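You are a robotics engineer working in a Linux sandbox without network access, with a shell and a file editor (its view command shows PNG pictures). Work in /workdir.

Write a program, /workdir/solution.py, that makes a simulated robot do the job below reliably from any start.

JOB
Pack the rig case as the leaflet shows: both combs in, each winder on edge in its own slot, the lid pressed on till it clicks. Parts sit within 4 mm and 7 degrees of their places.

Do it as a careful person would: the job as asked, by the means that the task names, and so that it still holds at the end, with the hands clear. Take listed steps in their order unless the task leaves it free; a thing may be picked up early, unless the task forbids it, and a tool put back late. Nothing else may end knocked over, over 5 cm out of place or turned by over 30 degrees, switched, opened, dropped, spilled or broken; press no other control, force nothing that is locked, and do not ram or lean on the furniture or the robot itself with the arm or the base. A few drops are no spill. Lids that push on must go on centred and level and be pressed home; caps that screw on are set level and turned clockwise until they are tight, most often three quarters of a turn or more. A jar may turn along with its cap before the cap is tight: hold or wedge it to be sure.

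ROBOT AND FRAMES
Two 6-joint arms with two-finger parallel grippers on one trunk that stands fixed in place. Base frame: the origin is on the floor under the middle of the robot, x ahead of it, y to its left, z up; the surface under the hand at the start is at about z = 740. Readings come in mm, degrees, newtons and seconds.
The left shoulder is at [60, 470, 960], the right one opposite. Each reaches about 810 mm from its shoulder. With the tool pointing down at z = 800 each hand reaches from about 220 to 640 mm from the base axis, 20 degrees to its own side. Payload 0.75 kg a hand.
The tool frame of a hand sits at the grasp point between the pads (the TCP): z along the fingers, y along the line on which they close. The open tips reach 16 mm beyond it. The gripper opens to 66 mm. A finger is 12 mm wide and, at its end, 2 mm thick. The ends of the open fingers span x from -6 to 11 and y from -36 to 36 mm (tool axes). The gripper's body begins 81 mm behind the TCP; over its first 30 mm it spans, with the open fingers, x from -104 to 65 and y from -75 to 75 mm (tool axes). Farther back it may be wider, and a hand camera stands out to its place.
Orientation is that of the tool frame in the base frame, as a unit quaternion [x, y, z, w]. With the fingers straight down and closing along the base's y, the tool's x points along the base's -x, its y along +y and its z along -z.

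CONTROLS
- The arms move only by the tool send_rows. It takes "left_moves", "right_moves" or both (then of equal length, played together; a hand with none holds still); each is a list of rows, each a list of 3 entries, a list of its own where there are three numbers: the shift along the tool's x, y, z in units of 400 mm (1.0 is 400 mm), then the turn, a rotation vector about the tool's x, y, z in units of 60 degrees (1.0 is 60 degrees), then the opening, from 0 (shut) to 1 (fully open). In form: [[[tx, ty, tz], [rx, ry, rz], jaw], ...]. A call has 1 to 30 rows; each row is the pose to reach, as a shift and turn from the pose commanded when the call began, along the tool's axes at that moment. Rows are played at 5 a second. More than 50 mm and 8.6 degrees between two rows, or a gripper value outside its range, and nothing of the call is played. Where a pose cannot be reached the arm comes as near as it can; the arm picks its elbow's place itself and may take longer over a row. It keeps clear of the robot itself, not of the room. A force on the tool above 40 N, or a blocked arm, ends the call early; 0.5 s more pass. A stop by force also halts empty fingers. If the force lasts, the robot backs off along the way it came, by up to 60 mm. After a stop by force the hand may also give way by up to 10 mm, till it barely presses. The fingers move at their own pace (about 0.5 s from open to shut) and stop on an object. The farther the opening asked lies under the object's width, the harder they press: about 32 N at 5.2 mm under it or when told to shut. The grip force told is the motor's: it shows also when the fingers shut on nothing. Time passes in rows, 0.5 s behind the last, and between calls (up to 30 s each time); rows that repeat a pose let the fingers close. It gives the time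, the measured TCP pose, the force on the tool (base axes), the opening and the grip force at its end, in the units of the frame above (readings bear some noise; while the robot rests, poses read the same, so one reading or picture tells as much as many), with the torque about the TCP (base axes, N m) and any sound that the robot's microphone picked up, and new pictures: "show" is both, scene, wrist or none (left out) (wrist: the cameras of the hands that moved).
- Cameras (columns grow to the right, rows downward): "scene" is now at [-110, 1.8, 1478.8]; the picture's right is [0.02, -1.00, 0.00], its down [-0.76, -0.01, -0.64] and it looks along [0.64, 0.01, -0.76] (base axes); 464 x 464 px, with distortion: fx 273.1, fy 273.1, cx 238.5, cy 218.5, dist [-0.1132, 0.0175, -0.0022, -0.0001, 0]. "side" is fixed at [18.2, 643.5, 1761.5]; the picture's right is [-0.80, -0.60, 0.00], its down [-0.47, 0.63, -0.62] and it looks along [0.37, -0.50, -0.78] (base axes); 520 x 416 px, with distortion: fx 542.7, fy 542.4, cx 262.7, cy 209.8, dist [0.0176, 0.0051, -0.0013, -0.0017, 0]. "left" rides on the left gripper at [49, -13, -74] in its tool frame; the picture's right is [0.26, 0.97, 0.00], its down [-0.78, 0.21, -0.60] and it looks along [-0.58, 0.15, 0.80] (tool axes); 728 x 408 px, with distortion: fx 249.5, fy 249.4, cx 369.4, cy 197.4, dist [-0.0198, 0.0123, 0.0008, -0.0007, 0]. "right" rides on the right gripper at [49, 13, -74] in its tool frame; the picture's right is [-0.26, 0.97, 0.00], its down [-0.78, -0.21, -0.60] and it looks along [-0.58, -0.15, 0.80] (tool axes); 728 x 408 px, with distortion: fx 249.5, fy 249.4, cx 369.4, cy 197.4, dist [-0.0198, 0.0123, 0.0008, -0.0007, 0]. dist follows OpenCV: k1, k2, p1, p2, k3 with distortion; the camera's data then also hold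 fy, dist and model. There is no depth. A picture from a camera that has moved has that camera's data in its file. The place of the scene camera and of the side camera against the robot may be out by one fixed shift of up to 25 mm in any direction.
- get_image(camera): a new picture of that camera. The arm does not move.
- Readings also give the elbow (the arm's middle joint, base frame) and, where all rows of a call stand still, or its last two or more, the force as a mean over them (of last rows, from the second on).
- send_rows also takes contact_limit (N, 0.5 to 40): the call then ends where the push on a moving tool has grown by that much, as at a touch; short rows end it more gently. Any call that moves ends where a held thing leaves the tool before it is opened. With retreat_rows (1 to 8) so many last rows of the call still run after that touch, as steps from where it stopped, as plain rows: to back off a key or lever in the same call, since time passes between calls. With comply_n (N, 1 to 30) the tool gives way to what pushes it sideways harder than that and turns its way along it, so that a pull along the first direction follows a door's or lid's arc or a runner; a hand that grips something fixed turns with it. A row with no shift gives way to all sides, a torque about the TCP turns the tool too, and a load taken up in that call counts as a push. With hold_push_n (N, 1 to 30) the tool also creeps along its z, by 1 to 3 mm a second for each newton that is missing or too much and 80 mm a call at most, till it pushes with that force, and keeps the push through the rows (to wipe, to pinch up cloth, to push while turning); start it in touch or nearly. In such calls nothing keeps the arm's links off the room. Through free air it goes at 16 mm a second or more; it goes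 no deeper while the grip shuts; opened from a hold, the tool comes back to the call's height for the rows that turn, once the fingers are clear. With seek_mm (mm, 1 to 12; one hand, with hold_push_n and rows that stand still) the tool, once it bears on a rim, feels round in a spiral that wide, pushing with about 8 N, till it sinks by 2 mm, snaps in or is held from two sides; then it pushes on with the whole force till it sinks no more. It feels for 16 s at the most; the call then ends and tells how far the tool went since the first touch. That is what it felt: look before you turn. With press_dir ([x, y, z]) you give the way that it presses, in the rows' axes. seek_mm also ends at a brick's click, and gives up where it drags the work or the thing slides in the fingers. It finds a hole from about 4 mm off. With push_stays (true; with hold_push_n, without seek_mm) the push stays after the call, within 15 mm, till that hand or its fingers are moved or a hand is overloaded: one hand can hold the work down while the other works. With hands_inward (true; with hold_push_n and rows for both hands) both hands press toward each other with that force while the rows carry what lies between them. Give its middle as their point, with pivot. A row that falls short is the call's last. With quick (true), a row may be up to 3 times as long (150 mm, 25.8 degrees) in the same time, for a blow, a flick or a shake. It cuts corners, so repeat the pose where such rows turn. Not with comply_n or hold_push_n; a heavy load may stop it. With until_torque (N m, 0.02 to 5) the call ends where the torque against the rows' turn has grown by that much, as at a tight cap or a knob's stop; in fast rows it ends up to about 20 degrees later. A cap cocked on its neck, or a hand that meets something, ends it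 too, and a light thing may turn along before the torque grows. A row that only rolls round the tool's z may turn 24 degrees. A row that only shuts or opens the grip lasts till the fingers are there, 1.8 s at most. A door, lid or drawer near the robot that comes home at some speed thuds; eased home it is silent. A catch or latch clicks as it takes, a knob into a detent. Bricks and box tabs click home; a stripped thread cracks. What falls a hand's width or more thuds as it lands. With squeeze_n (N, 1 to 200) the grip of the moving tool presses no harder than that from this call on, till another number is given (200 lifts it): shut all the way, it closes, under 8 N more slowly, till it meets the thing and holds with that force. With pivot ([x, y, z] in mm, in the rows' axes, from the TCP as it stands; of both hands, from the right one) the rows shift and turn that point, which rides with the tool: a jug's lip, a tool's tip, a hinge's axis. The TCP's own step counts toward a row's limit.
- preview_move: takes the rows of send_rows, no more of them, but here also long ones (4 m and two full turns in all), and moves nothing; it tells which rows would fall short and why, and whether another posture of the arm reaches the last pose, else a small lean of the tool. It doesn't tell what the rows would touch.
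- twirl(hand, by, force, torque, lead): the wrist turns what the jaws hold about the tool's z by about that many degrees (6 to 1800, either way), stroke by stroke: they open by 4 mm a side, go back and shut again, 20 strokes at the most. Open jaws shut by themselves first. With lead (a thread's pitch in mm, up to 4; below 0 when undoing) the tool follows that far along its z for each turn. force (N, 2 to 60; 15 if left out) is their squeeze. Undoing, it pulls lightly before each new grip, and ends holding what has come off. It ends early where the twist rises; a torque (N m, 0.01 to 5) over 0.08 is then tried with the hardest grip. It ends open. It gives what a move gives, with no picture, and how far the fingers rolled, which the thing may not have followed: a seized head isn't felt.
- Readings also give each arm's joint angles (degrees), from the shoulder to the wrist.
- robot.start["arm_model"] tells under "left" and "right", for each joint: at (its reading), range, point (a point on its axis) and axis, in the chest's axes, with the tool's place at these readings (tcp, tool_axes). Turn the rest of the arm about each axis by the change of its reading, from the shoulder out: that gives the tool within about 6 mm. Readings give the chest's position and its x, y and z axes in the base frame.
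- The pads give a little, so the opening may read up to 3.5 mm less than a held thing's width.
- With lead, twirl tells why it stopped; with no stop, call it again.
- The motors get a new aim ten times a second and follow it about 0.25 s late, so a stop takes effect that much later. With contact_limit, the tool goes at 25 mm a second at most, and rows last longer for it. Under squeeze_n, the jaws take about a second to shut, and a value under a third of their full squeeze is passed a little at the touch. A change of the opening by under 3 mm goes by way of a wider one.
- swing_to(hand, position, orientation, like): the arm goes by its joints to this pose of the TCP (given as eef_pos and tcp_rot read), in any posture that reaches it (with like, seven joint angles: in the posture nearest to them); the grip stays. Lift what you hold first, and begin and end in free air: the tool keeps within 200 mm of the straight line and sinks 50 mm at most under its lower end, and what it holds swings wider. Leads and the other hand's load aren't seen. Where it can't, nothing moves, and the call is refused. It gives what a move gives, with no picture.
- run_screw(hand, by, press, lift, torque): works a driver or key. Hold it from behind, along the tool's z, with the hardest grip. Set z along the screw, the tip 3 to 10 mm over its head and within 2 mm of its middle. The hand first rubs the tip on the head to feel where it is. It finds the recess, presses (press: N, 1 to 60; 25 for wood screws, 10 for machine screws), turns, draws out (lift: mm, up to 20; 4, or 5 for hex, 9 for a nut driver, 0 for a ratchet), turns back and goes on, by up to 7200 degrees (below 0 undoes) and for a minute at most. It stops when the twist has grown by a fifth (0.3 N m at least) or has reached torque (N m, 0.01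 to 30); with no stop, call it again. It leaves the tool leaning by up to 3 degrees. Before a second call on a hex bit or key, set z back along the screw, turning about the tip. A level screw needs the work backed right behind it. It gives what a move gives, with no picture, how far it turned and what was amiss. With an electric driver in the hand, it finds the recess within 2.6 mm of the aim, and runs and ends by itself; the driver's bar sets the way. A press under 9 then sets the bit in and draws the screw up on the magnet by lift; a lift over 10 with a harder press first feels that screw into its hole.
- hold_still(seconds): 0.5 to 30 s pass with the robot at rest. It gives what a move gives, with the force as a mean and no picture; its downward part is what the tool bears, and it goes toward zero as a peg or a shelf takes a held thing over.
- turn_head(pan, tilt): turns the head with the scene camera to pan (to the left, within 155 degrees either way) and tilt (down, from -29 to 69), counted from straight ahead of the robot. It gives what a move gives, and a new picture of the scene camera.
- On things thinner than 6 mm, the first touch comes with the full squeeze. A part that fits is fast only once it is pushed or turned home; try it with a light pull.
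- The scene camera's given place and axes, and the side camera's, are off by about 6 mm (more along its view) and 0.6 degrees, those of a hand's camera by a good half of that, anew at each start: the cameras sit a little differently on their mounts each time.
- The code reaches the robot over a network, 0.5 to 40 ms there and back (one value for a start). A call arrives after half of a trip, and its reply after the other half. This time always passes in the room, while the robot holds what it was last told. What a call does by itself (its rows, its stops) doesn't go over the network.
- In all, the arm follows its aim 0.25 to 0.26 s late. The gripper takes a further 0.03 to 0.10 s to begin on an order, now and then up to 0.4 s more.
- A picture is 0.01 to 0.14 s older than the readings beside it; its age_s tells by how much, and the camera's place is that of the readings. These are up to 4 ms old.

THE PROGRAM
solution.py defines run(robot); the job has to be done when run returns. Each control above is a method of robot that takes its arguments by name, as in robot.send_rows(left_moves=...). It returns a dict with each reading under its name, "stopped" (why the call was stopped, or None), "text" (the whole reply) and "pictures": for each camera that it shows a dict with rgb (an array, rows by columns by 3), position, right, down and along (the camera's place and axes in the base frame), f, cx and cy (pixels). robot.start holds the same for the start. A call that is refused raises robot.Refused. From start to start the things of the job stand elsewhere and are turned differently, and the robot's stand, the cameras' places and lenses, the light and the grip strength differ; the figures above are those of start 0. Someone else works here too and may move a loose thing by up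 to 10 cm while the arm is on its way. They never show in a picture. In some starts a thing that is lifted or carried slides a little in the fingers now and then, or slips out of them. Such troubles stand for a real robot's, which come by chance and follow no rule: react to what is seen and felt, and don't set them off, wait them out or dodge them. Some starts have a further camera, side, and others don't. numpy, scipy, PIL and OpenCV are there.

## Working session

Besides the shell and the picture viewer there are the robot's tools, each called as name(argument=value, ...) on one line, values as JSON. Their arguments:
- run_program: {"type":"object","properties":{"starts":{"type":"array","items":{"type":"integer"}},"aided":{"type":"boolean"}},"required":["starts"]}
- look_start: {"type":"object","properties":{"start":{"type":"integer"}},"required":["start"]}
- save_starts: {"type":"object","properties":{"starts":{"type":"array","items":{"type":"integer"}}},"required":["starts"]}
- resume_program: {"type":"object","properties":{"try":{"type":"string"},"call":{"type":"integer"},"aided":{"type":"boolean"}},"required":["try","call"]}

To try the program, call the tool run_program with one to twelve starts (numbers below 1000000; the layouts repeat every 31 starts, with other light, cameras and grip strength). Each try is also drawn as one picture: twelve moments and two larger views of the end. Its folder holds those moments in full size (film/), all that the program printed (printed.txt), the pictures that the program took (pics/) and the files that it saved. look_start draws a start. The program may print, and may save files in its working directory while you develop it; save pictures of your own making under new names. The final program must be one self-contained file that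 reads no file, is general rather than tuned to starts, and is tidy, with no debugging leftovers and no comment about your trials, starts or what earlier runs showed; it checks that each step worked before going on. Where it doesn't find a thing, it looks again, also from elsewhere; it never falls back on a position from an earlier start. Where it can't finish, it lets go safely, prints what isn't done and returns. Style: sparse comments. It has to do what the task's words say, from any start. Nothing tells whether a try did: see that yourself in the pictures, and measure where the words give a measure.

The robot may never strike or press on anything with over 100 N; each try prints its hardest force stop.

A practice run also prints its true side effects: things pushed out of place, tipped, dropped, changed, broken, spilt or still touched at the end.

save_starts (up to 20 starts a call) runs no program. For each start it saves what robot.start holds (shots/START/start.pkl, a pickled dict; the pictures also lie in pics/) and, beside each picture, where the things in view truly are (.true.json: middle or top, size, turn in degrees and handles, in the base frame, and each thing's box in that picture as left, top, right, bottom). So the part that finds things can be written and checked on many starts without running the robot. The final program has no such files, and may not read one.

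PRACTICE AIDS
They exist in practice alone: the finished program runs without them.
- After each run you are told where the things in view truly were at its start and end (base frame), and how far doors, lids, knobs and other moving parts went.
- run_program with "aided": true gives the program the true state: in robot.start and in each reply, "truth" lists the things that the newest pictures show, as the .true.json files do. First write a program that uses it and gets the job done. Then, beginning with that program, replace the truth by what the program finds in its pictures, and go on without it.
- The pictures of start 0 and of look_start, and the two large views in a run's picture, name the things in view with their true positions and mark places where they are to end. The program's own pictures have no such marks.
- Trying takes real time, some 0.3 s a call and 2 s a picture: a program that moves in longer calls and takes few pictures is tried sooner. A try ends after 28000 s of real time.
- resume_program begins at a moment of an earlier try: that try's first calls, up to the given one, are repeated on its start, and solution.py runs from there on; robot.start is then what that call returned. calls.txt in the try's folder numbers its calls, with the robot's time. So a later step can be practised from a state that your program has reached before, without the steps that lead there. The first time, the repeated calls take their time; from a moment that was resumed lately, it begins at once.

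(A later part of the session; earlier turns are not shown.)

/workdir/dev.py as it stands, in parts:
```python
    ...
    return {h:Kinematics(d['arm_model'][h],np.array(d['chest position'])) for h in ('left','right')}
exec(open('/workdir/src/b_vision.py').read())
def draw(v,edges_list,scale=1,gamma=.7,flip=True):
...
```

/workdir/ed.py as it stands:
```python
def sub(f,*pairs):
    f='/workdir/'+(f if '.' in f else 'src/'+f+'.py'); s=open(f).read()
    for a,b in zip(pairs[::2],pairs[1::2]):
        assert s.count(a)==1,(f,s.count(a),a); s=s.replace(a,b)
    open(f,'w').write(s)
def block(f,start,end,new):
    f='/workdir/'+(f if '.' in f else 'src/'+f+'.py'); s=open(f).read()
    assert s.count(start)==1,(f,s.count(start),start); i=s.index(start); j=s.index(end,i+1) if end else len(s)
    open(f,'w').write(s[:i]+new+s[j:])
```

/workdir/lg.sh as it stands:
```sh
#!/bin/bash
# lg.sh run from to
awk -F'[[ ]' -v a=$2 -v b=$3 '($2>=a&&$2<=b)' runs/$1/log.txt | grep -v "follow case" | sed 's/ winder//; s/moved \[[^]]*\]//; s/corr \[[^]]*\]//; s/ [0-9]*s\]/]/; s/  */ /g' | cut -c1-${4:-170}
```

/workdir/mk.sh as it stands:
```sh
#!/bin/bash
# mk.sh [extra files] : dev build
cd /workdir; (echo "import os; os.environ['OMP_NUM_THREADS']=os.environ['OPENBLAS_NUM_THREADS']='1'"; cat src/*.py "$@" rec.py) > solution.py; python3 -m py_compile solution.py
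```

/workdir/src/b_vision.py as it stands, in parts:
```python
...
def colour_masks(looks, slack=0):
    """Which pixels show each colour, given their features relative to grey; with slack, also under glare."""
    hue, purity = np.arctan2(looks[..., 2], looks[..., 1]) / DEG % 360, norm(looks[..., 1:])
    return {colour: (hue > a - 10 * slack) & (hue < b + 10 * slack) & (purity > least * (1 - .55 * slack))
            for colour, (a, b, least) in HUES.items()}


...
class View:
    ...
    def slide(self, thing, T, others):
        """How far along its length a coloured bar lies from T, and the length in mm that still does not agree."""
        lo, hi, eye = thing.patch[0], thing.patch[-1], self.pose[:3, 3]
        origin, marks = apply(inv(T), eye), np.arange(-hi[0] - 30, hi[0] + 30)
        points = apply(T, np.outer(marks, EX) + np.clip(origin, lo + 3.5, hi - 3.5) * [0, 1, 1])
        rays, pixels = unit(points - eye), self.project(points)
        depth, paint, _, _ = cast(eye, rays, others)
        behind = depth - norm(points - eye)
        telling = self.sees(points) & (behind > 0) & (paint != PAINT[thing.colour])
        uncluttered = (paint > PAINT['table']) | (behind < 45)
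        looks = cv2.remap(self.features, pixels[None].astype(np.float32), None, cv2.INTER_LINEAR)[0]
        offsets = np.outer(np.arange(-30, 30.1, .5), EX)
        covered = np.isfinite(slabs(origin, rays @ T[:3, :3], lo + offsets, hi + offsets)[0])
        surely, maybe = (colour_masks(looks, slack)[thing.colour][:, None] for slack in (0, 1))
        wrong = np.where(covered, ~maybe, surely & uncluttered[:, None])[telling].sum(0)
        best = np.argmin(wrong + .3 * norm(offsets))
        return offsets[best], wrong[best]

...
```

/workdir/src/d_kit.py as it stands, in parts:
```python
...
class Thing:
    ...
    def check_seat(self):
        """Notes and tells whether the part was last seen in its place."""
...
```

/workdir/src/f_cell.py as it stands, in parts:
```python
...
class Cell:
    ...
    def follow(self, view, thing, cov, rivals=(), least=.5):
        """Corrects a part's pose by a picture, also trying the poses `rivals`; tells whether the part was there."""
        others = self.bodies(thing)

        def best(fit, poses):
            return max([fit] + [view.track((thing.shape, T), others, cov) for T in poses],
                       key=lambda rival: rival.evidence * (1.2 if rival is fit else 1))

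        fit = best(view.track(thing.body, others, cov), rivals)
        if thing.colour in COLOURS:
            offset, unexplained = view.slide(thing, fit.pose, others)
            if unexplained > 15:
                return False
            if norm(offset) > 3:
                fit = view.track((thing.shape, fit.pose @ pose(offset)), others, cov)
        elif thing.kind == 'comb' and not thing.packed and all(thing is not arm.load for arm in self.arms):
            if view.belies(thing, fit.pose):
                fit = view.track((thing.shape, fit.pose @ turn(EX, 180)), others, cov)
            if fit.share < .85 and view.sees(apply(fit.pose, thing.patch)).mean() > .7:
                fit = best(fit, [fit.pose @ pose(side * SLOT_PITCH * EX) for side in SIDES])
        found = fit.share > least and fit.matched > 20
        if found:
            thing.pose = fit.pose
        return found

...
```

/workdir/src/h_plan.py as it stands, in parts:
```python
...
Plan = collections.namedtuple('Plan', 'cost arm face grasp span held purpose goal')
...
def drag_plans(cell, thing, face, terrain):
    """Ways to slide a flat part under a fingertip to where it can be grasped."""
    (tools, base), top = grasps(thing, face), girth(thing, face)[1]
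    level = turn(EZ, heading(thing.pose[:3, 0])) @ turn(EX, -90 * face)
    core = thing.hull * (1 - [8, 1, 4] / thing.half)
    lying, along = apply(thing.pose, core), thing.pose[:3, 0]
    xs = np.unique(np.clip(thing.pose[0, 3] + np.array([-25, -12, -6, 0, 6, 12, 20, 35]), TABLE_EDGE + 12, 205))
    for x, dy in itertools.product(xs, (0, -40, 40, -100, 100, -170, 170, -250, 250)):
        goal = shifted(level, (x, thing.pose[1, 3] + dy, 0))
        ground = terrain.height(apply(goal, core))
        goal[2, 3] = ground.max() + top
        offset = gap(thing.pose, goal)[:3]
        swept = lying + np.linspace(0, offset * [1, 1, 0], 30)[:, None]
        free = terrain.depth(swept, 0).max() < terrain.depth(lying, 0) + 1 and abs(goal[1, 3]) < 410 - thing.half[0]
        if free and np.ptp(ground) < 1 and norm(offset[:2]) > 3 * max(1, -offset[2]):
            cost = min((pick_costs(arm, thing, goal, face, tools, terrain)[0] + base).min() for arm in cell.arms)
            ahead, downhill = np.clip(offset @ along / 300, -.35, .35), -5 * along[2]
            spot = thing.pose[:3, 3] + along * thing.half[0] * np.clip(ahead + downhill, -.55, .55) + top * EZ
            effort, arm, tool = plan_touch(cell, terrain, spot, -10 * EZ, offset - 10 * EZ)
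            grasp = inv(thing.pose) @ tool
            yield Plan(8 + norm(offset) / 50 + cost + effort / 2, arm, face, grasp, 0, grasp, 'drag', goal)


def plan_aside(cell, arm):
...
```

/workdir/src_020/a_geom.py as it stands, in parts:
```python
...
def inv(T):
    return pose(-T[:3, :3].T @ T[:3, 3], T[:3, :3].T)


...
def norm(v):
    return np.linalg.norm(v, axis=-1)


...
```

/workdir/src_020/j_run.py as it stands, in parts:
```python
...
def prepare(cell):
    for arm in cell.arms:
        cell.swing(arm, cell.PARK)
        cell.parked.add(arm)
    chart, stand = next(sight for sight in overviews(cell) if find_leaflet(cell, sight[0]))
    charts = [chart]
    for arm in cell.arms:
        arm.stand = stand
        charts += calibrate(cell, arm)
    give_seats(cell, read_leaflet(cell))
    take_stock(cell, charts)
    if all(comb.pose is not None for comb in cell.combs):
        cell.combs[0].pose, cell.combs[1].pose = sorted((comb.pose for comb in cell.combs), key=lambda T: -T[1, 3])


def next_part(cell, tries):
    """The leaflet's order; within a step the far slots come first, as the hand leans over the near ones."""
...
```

```bash
cd /workdir && ./lg.sh 022_start3102 0 900 170 | grep "PLAN\|SAY\|dragged" | head -60
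```

```text
[98] PLAN long red at [-51.1 45. 22.1] right aside cost 5.66 face 0 pad [0. 0. 8.] pitch 16.0 skew [-5. 0. 0.] goal [-115. 30. 15.] lean 0.0
[122] PLAN long orange at [25.7 45.3 22. ] right aside cost 6.97 face 0 pad [0. 0. 8.] pitch 16.0 skew [0. 0. 0.] goal [-145. 60. 15.] lean 0.0
[131] PLAN long orange at [25.7 44.6 22.4] right aside cost 6.56 face 0 pad [-12. 0. 8.] pitch 16.0 skew [0. 0. 0.] goal [-145. 30. 15.] lean 0.0
[153] PLAN long yellow at [-25.4 43.2 22.2] right aside cost 5.8 face 0 pad [0. 0. 8.] pitch 16.0 skew [0. 0. 0.] goal [-145. -120. 15.] lean 0.0
[167] PLAN long yellow at [-26.4 45.4 22.9] right aside cost 5.71 face 0 pad [0. 0. 8.] pitch 16.0 skew [0. 0. 0.] goal [-145. -120. 15.] lean 0.0
[187] PLAN long green at [52.8 45.7 22.9] right aside cost 5.03 face 0 pad [0. 0. 8.] pitch 24.0 skew [0. 0. 0.] goal [52.8 45.7 22.9] lean 1.1
[195] PLAN long green at [51.7 46.9 23.1] right home cost 0.03 face 0 pad [0. 0. 8.] pitch 24.0 skew [0. 0. 0.] goal [51.2 45.4 22. ] lean 0.17
[222] PLAN long orange at [-143.5 31.7 15.8] right home cost 0.2 face 0 pad [0. 0. 8.] pitch 16.0 skew [0. 0. 0.] goal [26.2 45.7 21.9] lean 0.09
[250] PLAN long blue at [1.8 46.9 22.2] right home cost 0.53 face 0 pad [0. 0. 8.] pitch 16.0 skew [0. 0. 0.] goal [-0.3 45.2 21.9] lean 0.08
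[276] PLAN long yellow at [-145.4 -120.8 15.3] right home cost 0.47 face 0 pad [0. 0. 8.] pitch 16.0 skew [0. 0. 0.] goal [-25.9 45.5 21.9] lean 2.05
[304] PLAN long red at [-115.2 29.4 15.3] right home cost 0.25 face 0 pad [0. 0. 8.] pitch 8.0 skew [0. 0. 0.] goal [-52.1 45.1 21.9] lean 0.07
[330] PLAN short yellow at [52.1 -68.3 22.7] right home cost 0.52 face 0 pad [0. 0. 8.] pitch 16.0 skew [0. 0. 0.] goal [51.7 -68.8 21.9] lean 0.12
[355] PLAN short red at [25.7 -68.6 22.3] right home cost 0.73 face 0 pad [0. 0. 8.] pitch 16.0 skew [0. 0. 0.] goal [25.9 -68.9 22. ] lean 0.12
[361] PLAN short red at [25.3 -69.2 22.6] right home cost 0.66 face 0 pad [0. 0. 8.] pitch 8.0 skew [5. -0. -0.] goal [25.9 -68.9 22. ] lean 0.12
[387] PLAN short orange at [-0.1 -69.5 22.2] right home cost 0.49 face 0 pad [0. 0. 8.] pitch 8.0 skew [0. 0. 0.] goal [-0.6 -69.9 22. ] lean 0.12
[393] PLAN short orange at [-0.5 -70.2 22.8] right home cost 0.34 face 0 pad [0. 0. 8.] pitch 8.0 skew [0. 0. 0.] goal [-0.6 -69.9 22. ] lean 0.12
[419] PLAN short green at [-26.5 -68.7 22.1] right home cost 0.25 face 0 pad [0. 0. 8.] pitch 8.0 skew [0. 0. 0.] goal [-26.5 -70.2 22. ] lean 0.12
[426] PLAN short green at [-26.7 -69.9 22.1] right home cost 0.25 face 0 pad [0. 0. 8.] pitch 8.0 skew [0. 0. 0.] goal [-26.5 -70.2 22. ] lean 0.12
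[451] PLAN short blue at [164. 351.2 -1.2] left aside cost 67.26 face 3 pad [-12. 0. 3.8] pitch 48.0 skew [-0. -0. -48.] goal [-130. 90. 4.5] lean 90.0
[478] PLAN short blue at [-125.7 88.2 5.5] right pass cost 0.26 face 3 pad [-24. 0. 2.4] pitch 8.0 skew [0. 0. 0.] goal [-119.7 144.1 85. ] lean 45.0
[491] PLAN short blue at [-120.6 143.7 83.3] left aside cost 7.95 face 0 pad [24. -0. 8.] pitch -0.0 skew [0. 0. 0.] goal [-130. 150. 15.] lean 0.0
[515] PLAN short blue at [-129.3 148.8 15.1] right home cost 0.25 face 0 pad [0. 0. 8.] pitch 8.0 skew [0. 0. 0.] goal [-52.3 -70.4 22. ] lean 0.11
[548] PLAN lid at [-27.1 -289.7 24.8] right home cost 0.03 face 0 pad [0. 0. 16.2] pitch 16.0 skew [0. 0. 0.] goal [-0.1 -1.4 43.1] lean 0.02
[590] SAY The case is packed and its lid has clicked.
```

```bash
cd /workdir && PYTHONPATH=. python3 - <<'EOF'
from ed import *
sub('j_run',"""key=lambda T: -T[1, 3])
""","""key=lambda T: -T[1, 3])
    for thing in cell.things:
        thing.check_seat()
""")
EOF
cat > x_drag.py <<'EOF'

_dp=drag_plans
def drag_plans(*a): return [p._replace(cost=p.cost-6) for p in _dp(*a)]
EOF
./mk.sh x_drag.py; cat /tmp/tslide.txt | cut -c1-150 | head -120
```

```text
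runs/018_start13 total 70
runs/018_start14 total 80
018_start15 495 lid old -0.5 8 new -0.5 8 fit 541 0.87 est-true [-0.4 -0.9  0.5] yaw 0.2 tilt 0.2/0
runs/018_start15 total 89
runs/018_start17 total 89
runs/018_start19 total 79
runs/018_start21 total 86
runs/018_start22 total 89
runs/018_start30 total 87
018_start37 181 long orange winder old -7.5 0 new -7.0 0 fit 108 0.84 est-true [ 0.5  1.6 -1.9] yaw -0.9 tilt 5.4/3
runs/018_start37 total 94
019_start64 456 short blue winder old 7.0 33 new 7.0 33 fit 1 0.01 est-true [-14.7 -10.7   6.2] yaw 40.8 tilt 100.8/90
runs/019_start64 total 86
019_start68 285 short yellow winder old 6.5 0 new 6.5 0 fit 16 0.14 est-true [-7.6 -2.9 -4.2] yaw -0.9 tilt 91.1/108
runs/019_start65 total 82
runs/019_start68 total 97
runs/019_start73 total 79
runs/019_start74 total 71
runs/019_start80 total 73
019_start85 353 short red winder old 0.0 9 new -0.5 0 fit 65 0.73 est-true [-0.3  0.6  1.1] yaw -0.0 tilt 0.9/1
019_start85 496 lid old 0.0 15 new 0.0 14 fit 516 0.89 est-true [-0.8 -0.1  0.2] yaw 0.1 tilt 0.4/0
runs/019_start85 total 85
runs/019_start86 total 89
runs/019_start87 total 86
runs/019_start88 total 94
019_start89 539 short blue winder old 8.5 0 new 8.5 0 fit 72 0.67 est-true [-0.  -9.7  0.5] yaw -0.2 tilt 0.3/0
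runs/019_start89 total 102
runs/019_start90 total 88
runs/020_start3100 total 91
runs/020_start3101 total 75
runs/020_start3102 total 96
020_start3104 135 long orange winder old -11.5 4 new -11.5 4 fit 102 0.56 est-true [14.2  4.  -6. ] yaw -0.9 tilt 12.9/8
runs/020_start3104 total 91
020_start3105 329 short red winder old 11.5 1 new 0.5 0 fit 77 0.79 est-true [0.4 0.1 0.2] yaw -0.2 tilt 0.8/1
020_start3105 331 short red winder old -10.0 1 new -10.0 0 fit 67 0.57 est-true [ 1.1 12.2  0.2] yaw 0.0 tilt 0.3/1
020_start3105 441 lid old -3.0 16 new 0.0 12 fit 502 0.89 est-true [-0.1 -0.8  0.2] yaw 0.1 tilt 0.0/0
runs/020_start3105 total 75
020_start3107 431 lid old 0.5 13 new 0.5 13 fit 444 0.9 est-true [-0.6 -0.5  0.6] yaw 0.1 tilt 0.5/1
runs/020_start3107 total 71
runs/020_start3108 total 72
runs/020_start3109 total 91
020_start3110 491 lid old -0.5 41 new -0.5 1 fit 505 0.82 est-true [ 0.2  0.1 -0.2] yaw -0.2 tilt 2.7/2
020_start3110 491 lid old -0.5 41 new -0.5 1 fit 513 0.83 est-true [-0.1 -0.  -0.2] yaw -0.3 tilt 2.5/2
020_start3110 491 lid old -0.5 41 new -0.5 1 fit 505 0.82 est-true [ 0.2  0.1 -0.2] yaw -0.2 tilt 2.7/2
020_start3110 521 lid old 0.0 43 new 0.0 4 fit 711 0.89 est-true [-0.2 -0.8 -0.4] yaw -0.4 tilt 0.1/0
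runs/020_start3110 total 92
runs/020_start3116 total 95
runs/020_start3120 total 85
runs/020_start3129 total 82
```

resume_program(try="020_start3102", call=428, aided=true)

```text
start 3102: the program ran to its end; ended at 1798 s after 659 calls; force stops 0; side effects: none; picture: runs/023_start3102/film.png
truly, at the start (base frame, mm): slotted comb middle [311.0, -110.0, 755.0], turned -178.0 degrees; long red winder middle [474.0, 157.0, 767.0], turned -90.0 degrees; long yellow winder middle [520.0, 157.0, 767.0], turned -90.0 degrees; long blue winder middle [344.0, 156.0, 767.0], turned 121.0 degrees; long orange winder middle [652.0, 57.0, 755.0], turned -90.0 degrees; long green winder middle [428.0, 157.0, 767.0], turned -90.0 degrees; slotted comb middle [630.0, -126.0, 760.0], turned 6.0 degrees; short blue winder middle [670.0, 196.0, 751.0], turned -116.0 degrees; short green winder middle [600.0, 35.0, 767.0], turned -90.0 degrees; short orange winder middle [375.0, -170.0, 767.0], turned 103.0 degrees; short red winder middle [375.0, 57.0, 767.0], turned 17.0 degrees; short yellow winder middle [508.0, 35.0, 767.0], turned -90.0 degrees; case lid middle [480.0, -444.0, 777.0], turned -21.0 degrees; rig case middle [507.0, -155.0, 764.0], turned -90.0 degrees; case kit board middle [482.0, -155.0, 750.0], turned -90.0 degrees; case leaflet middle [799.0, -237.0, 873.0], turned -89.0 degrees
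truly, at the end (base frame, mm): slotted comb middle [506.0, -109.0, 764.0], turned -90.0 degrees; long red winder middle [454.0, -109.0, 774.0], turned 90.0 degrees; long yellow winder middle [481.0, -109.0, 774.0], turned -90.0 degrees; long blue winder middle [506.0, -108.0, 774.0], turned 90.0 degrees; long orange winder middle [532.0, -110.0, 774.0], turned -90.0 degrees; long green winder middle [559.0, -108.0, 774.0], turned -90.0 degrees; slotted comb middle [506.0, -224.0, 764.0], turned -90.0 degrees; short blue winder middle [454.0, -224.0, 774.0], turned -90.0 degrees; short green winder middle [480.0, -223.0, 774.0], turned -90.0 degrees; short orange winder middle [506.0, -225.0, 774.0], turned 90.0 degrees; short red winder middle [532.0, -224.0, 774.0], turned -90.0 degrees; short yellow winder middle [558.0, -225.0, 774.0], turned 90.0 degrees; case lid middle [507.0, -155.0, 795.0], turned -90.0 degrees; red boot sock middle [527.0, 394.0, 745.0], its own corners (two of the hem, then the upper outer ends) [[708.0, 350.0, 748.0], [534.0, 478.0, 743.0], [334.0, 378.0, 743.0], [370.0, 315.0, 752.0]], the middle of its top edge [555.0, 383.0, 746.0], 100% lying open; red boot sock middle [527.0, 331.0, 743.0], its own corners (two of the hem, then the upper outer ends) [[708.0, 287.0, 746.0], [533.0, 415.0, 741.0], [333.0, 316.0, 742.0], [370.0, 250.0, 746.0]], the middle of its top edge [555.0, 319.0, 742.0], 100% lying open
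long blue winder: not where it was
The case is packed and its lid has clicked.
```

```bash
cd /workdir && ./lg.sh 023_start3102 0 900 170 | grep "PLAN\|SAY\|dragged\|identify\|missing" | head -90
```

```text
[26] identify lid 0.68
[26] identify comb 0.36
[28] identify comb 0.31
[30] identify comb 0.30
[32] identify comb 0.30
[34] identify comb 0.30
[36] identify comb 0.28
[39] identify comb 0.28
[42] identify comb 0.28
[44] identify comb 0.28
[46] identify comb 0.26
[49] identify comb 0.26
[49] identify comb 0.26
[51] identify comb 0.00
[54] identify comb 0.00
[56] identify comb 0.00
[59] identify comb 0.00
[61] identify comb 0.00
[64] identify comb 0.00
[66] identify comb 0.00
[68] identify comb 0.00
[71] identify comb 0.00
[71] identify long red 0.65
[71] identify long orange 0.54
[74] identify long orange 0.61
[74] identify long yellow 0.65
[74] identify long green 0.70
[74] identify long blue 0.50
[76] identify long blue 0.50
[79] identify long blue 0.56
[79] identify short red 0.63
[79] identify short orange 0.66
[79] identify short yellow 0.60
[82] identify short green 0.69
[82] identify short blue 0.83
[86] identify comb 0.12
[86] identify comb 0.12
[86] identify comb 0.12
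[88] identify comb 0.12
[90] identify comb 0.68
[90] identify comb 0.12
[90] identify comb 0.12
[90] identify comb 0.12
[92] identify comb 0.00
[92] identify comb 0.00
[92] identify comb 0.00
[94] identify comb 0.00
[96] identify comb 0.00
[98] identify comb 0.00
[100] identify comb 0.00
[102] identify comb 0.00
[104] identify comb 0.00
[107] identify comb 0.00
[107] PLAN long red at [-51. 44.9 22.1] right aside cost 5.66 face 0 pad [0. 0. 8.] pitch 16.0 skew [-5. 0. 0.] goal [-115. 30. 15.] lean 0.0
[130] PLAN long orange at [26.2 12.9 22. ] right aside cost 5.9 face 0 pad [0. 0. 8.] pitch 8.0 skew [0. 0. 0.] goal [-145. 0. 15.] lean 0.0
[133] missing comb 853 64
[137] identify comb 0.00
[139] identify comb 0.00
[141] identify comb 0.66
[143] identify comb 0.00
[145] identify comb 0.00
[147] identify comb 0.00
[149] identify comb 0.00
[151] identify comb 0.00
[153] identify comb 0.00
[155] identify comb 0.00
[158] identify comb 0.00
[158] PLAN long orange at [25.5 12.9 22.4] right aside cost 5.82 face 0 pad [0. 0. 8.] pitch 8.0 skew [0. 0. 0.] goal [-145. 0. 15.] lean 0.0
[181] PLAN long yellow at [-25.4 43.4 22.1] right aside cost 6.36 face 0 pad [0. 0. 8.] pitch 8.0 skew [-5. -0. 0.] goal [-130. 180. 15.] lean 0.0
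[183] missing comb 899 78
[187] identify comb 0.69
[189] identify comb 0.00
[191] identify comb 0.00
[193] identify comb 0.00
[195] identify comb 0.00
[197] identify comb 0.00
[199] identify comb 0.00
[201] identify comb 0.62
[201] PLAN long yellow at [-26.4 43.1 22.4] right aside cost 5.91 face 0 pad [0. 0. 8.] pitch 8.0 skew [0. 0. 0.] goal [-130. 180. 15.] lean 0.0
[223] PLAN long green at [53. 45.9 22.8] right aside cost 5.03 face 0 pad [0. 0. 8.] pitch 24.0 skew [0. 0. 0.] goal [53. 45.9 22.8] lean 1.76
[225] missing comb 820 0
[227] missing comb 615 292
[229] identify comb 0.71
[231] identify comb 0.71
[231] PLAN long green at [53.1 45.7 22.5] right aside cost 5.03 face 0 pad [0. 0. 8.] pitch 24.0 skew [0. 0. 0.] goal [53.1 45.7 22.5] lean 1.9
[252] PLAN long blue at [-2.1 47. 22. ] right aside cost 5.03 face 0 pad [0. 0. 8.] pitch 16.0 skew [0. 0. 0.] goal [-2.1 47. 22. ] lean 10.4
[254] missing comb 929 109
[256] missing comb 623 277
[258] identify comb 0.72
[260] identify comb 0.69
```

```bash
cd /workdir && ./lg.sh 023_start3102 450 900 170 | grep -A40 "PLAN short blue" | grep -v "look \|follow case\|follow comb\| p [0-9]" | head -40
```

```text
[531] PLAN short blue at [163.9 351.2 -1.1] left drag cost 65.4 face 3 pad [21.8 0.8 11.3] pitch 39.86 skew [0. 0. 0.] goal [183.9 351.2 -7.5] lean 90.0
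[535] follow short blue True 74 0.8 est-true [1.2 0.3 0. ] yaw -0.6 tilt 101.4/101
[540] follow short blue True 73 0.78 est-true [1.1 -0.2 0. ] yaw -0.5 tilt 90.1/90
[540] dragged off [2.1 -1.4 0.6 0.4 -0.1 3.4]
[540] PLAN short blue at [186.1 349.8 -7. ] left drag cost 49.68 face 3 pad [-0.9 -1.5 11.1] pitch 27.33 skew [0. 0. 0.] goal [161.1 349.8 -7.5] lean 90.0
[542] follow short blue True 84 0.98 est-true [1.4 0.5 0.7] yaw -0.5 tilt 89.9/90
[544] move left err [-4.2 0.2 -6.7 0.5 1.1 0.1] dq*10 [-1.7 3.9 1.6 2.2 6.2 -3.4] q [-23. 63. 46. -1. 40. 156.]
[547] follow short blue True 35 0.24 est-true [0.6 1.2 0.5] yaw -0.2 tilt 89.9/90
[547] dragged off [1.6 3.4 1.1 -0.1 -0.1 4.4]
[547] PLAN short blue at [162.6 353.2 -6.5] left drag cost 47.55 face 3 pad [1. -1.9 11.3] pitch -29.85 skew [0. 0. 0.] goal [174.6 353.2 -7.5] lean 90.0
[550] follow short blue True 160 0.98 est-true [0.5 1.5 0.6] yaw -0.2 tilt 90.9/90
[555] follow short blue True 56 0.32 est-true [1. 0.5 0.7] yaw -0.3 tilt 90.7/90
[555] dragged off [2.4 -3.7 1.2 0.5 0.6 -0.1]
[555] PLAN short blue at [177. 349.5 -6.3] left drag cost 47.81 face 3 pad [-1.3 -1.7 11.3] pitch -30.67 skew [0. 0. 0.] goal [171. 349.5 -7.5] lean 90.0
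[557] follow short blue True 170 0.97 est-true [0.9 0.6 0.9] yaw -0.1 tilt 90.8/90
[561] follow short blue True 165 0.94 est-true [1.5 1.3 0.7] yaw 0.0 tilt 90.7/90
[561] dragged off [1.5 -0.3 1.2 0.6 0.5 0.3]
[561] PLAN short blue at [172.5 349.3 -6.3] left pass cost 49.31 face 3 pad [24. -0. 3.6] pitch 32.0 skew [-4.8 -1.7 40. ] goal [-119.7 144.1 85. ] lean 45.0
[564] follow short blue True 94 0.94 est-true [1.2 1.1 1. ] yaw -0.3 tilt 90.5/90
[568] follow short blue True 142 0.93 est-true [1. 1.1 0.5] yaw -0.3 tilt 90.1/90
[569] grasp off [-1. -0. -0.2 -0.7 -0.2 -0.2]
[572] follow short blue True 91 0.94 est-true [0.6 -0.2 0.7] yaw -0.0 tilt 84.9/88
[572] held [-0. -1. 0.]
[574] follow short blue True 90 0.95 est-true [1. -0. 0.2] yaw -0.1 tilt 44.9/48
[574] PLAN short blue at [-118. 145. 84.2] right home cost 0.25 face 0 pad [0. 0. 8.] pitch 8.0 skew [0. 0. 0.] goal [-52.8 -70.4 21.9] lean 0.07
[576] follow short blue True 44 1.0 est-true [0.3 -0.8 0.1] yaw -0.6 tilt 44.8/48
[580] follow short blue True 79 1.0 est-true [-0. 0.2 0.4] yaw 0.4 tilt 46.8/48
[581] grasp off [0.2 -0. -0.7 0. -0.2 0.3]
[586] follow short blue True 60 1.0 est-true [0.4 0.5 -0.5] yaw 0.1 tilt 44.6/46
[586] held [-0. -0. -0.]
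[588] follow short blue True 93 0.85 est-true [0.6 -1.1 0.9] yaw -0.0 tilt 1.0/1
[589] aligned off [-0.6 -0.9 27.5 0.2 -0.2 0.1]
[590] follow short blue True 97 0.9 est-true [0.5 -1.3 -0.6] yaw -0.2 tilt 0.4/1
[600] follow short blue True 82 0.89 est-true [-0.1 -1.2 0.6] yaw 0.0 tilt 0.4/0
[600] released off [-0.3 0.2 0.6 0.1 -0.4 0.3]
[606] confirm short red 15 0.83
[606] confirm short orange 38 0.86
[606] confirm short green 32 0.86
[606] confirm short blue 37 0.95
[608] confirm long red 126 0.82
```

```bash
cd /workdir && PYTHONPATH=. python3 - <<'EOF'
from ed import *
sub('h_plan',"""            grasp = inv(thing.pose) @ tool
            yield Plan(8 + norm(offset) / 50 + cost + effort / 2, arm, face, grasp, 0, grasp, 'drag', goal)
""","""            grasp = inv(thing.pose) @ tool
            cost += 8 - min(12 * abs(downhill), 9) + norm(offset) / 50 + effort / 2
            yield Plan(cost, arm, face, grasp, 0, grasp, 'drag', goal)
""")
sub('b_vision',"""        surely, maybe = (colour_masks(looks, slack)[thing.colour][:, None] for slack in (0, 1))
""","""        surely, maybe = (masks[thing.colour][:, None] for masks in (colour_masks(.65 * looks), colour_masks(looks, 1)))
""")
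sub('f_cell',"if unexplained > 15:","if unexplained > (15 if thing.winder else 30):")
EOF
./mk.sh
```

```text
(no output)
```

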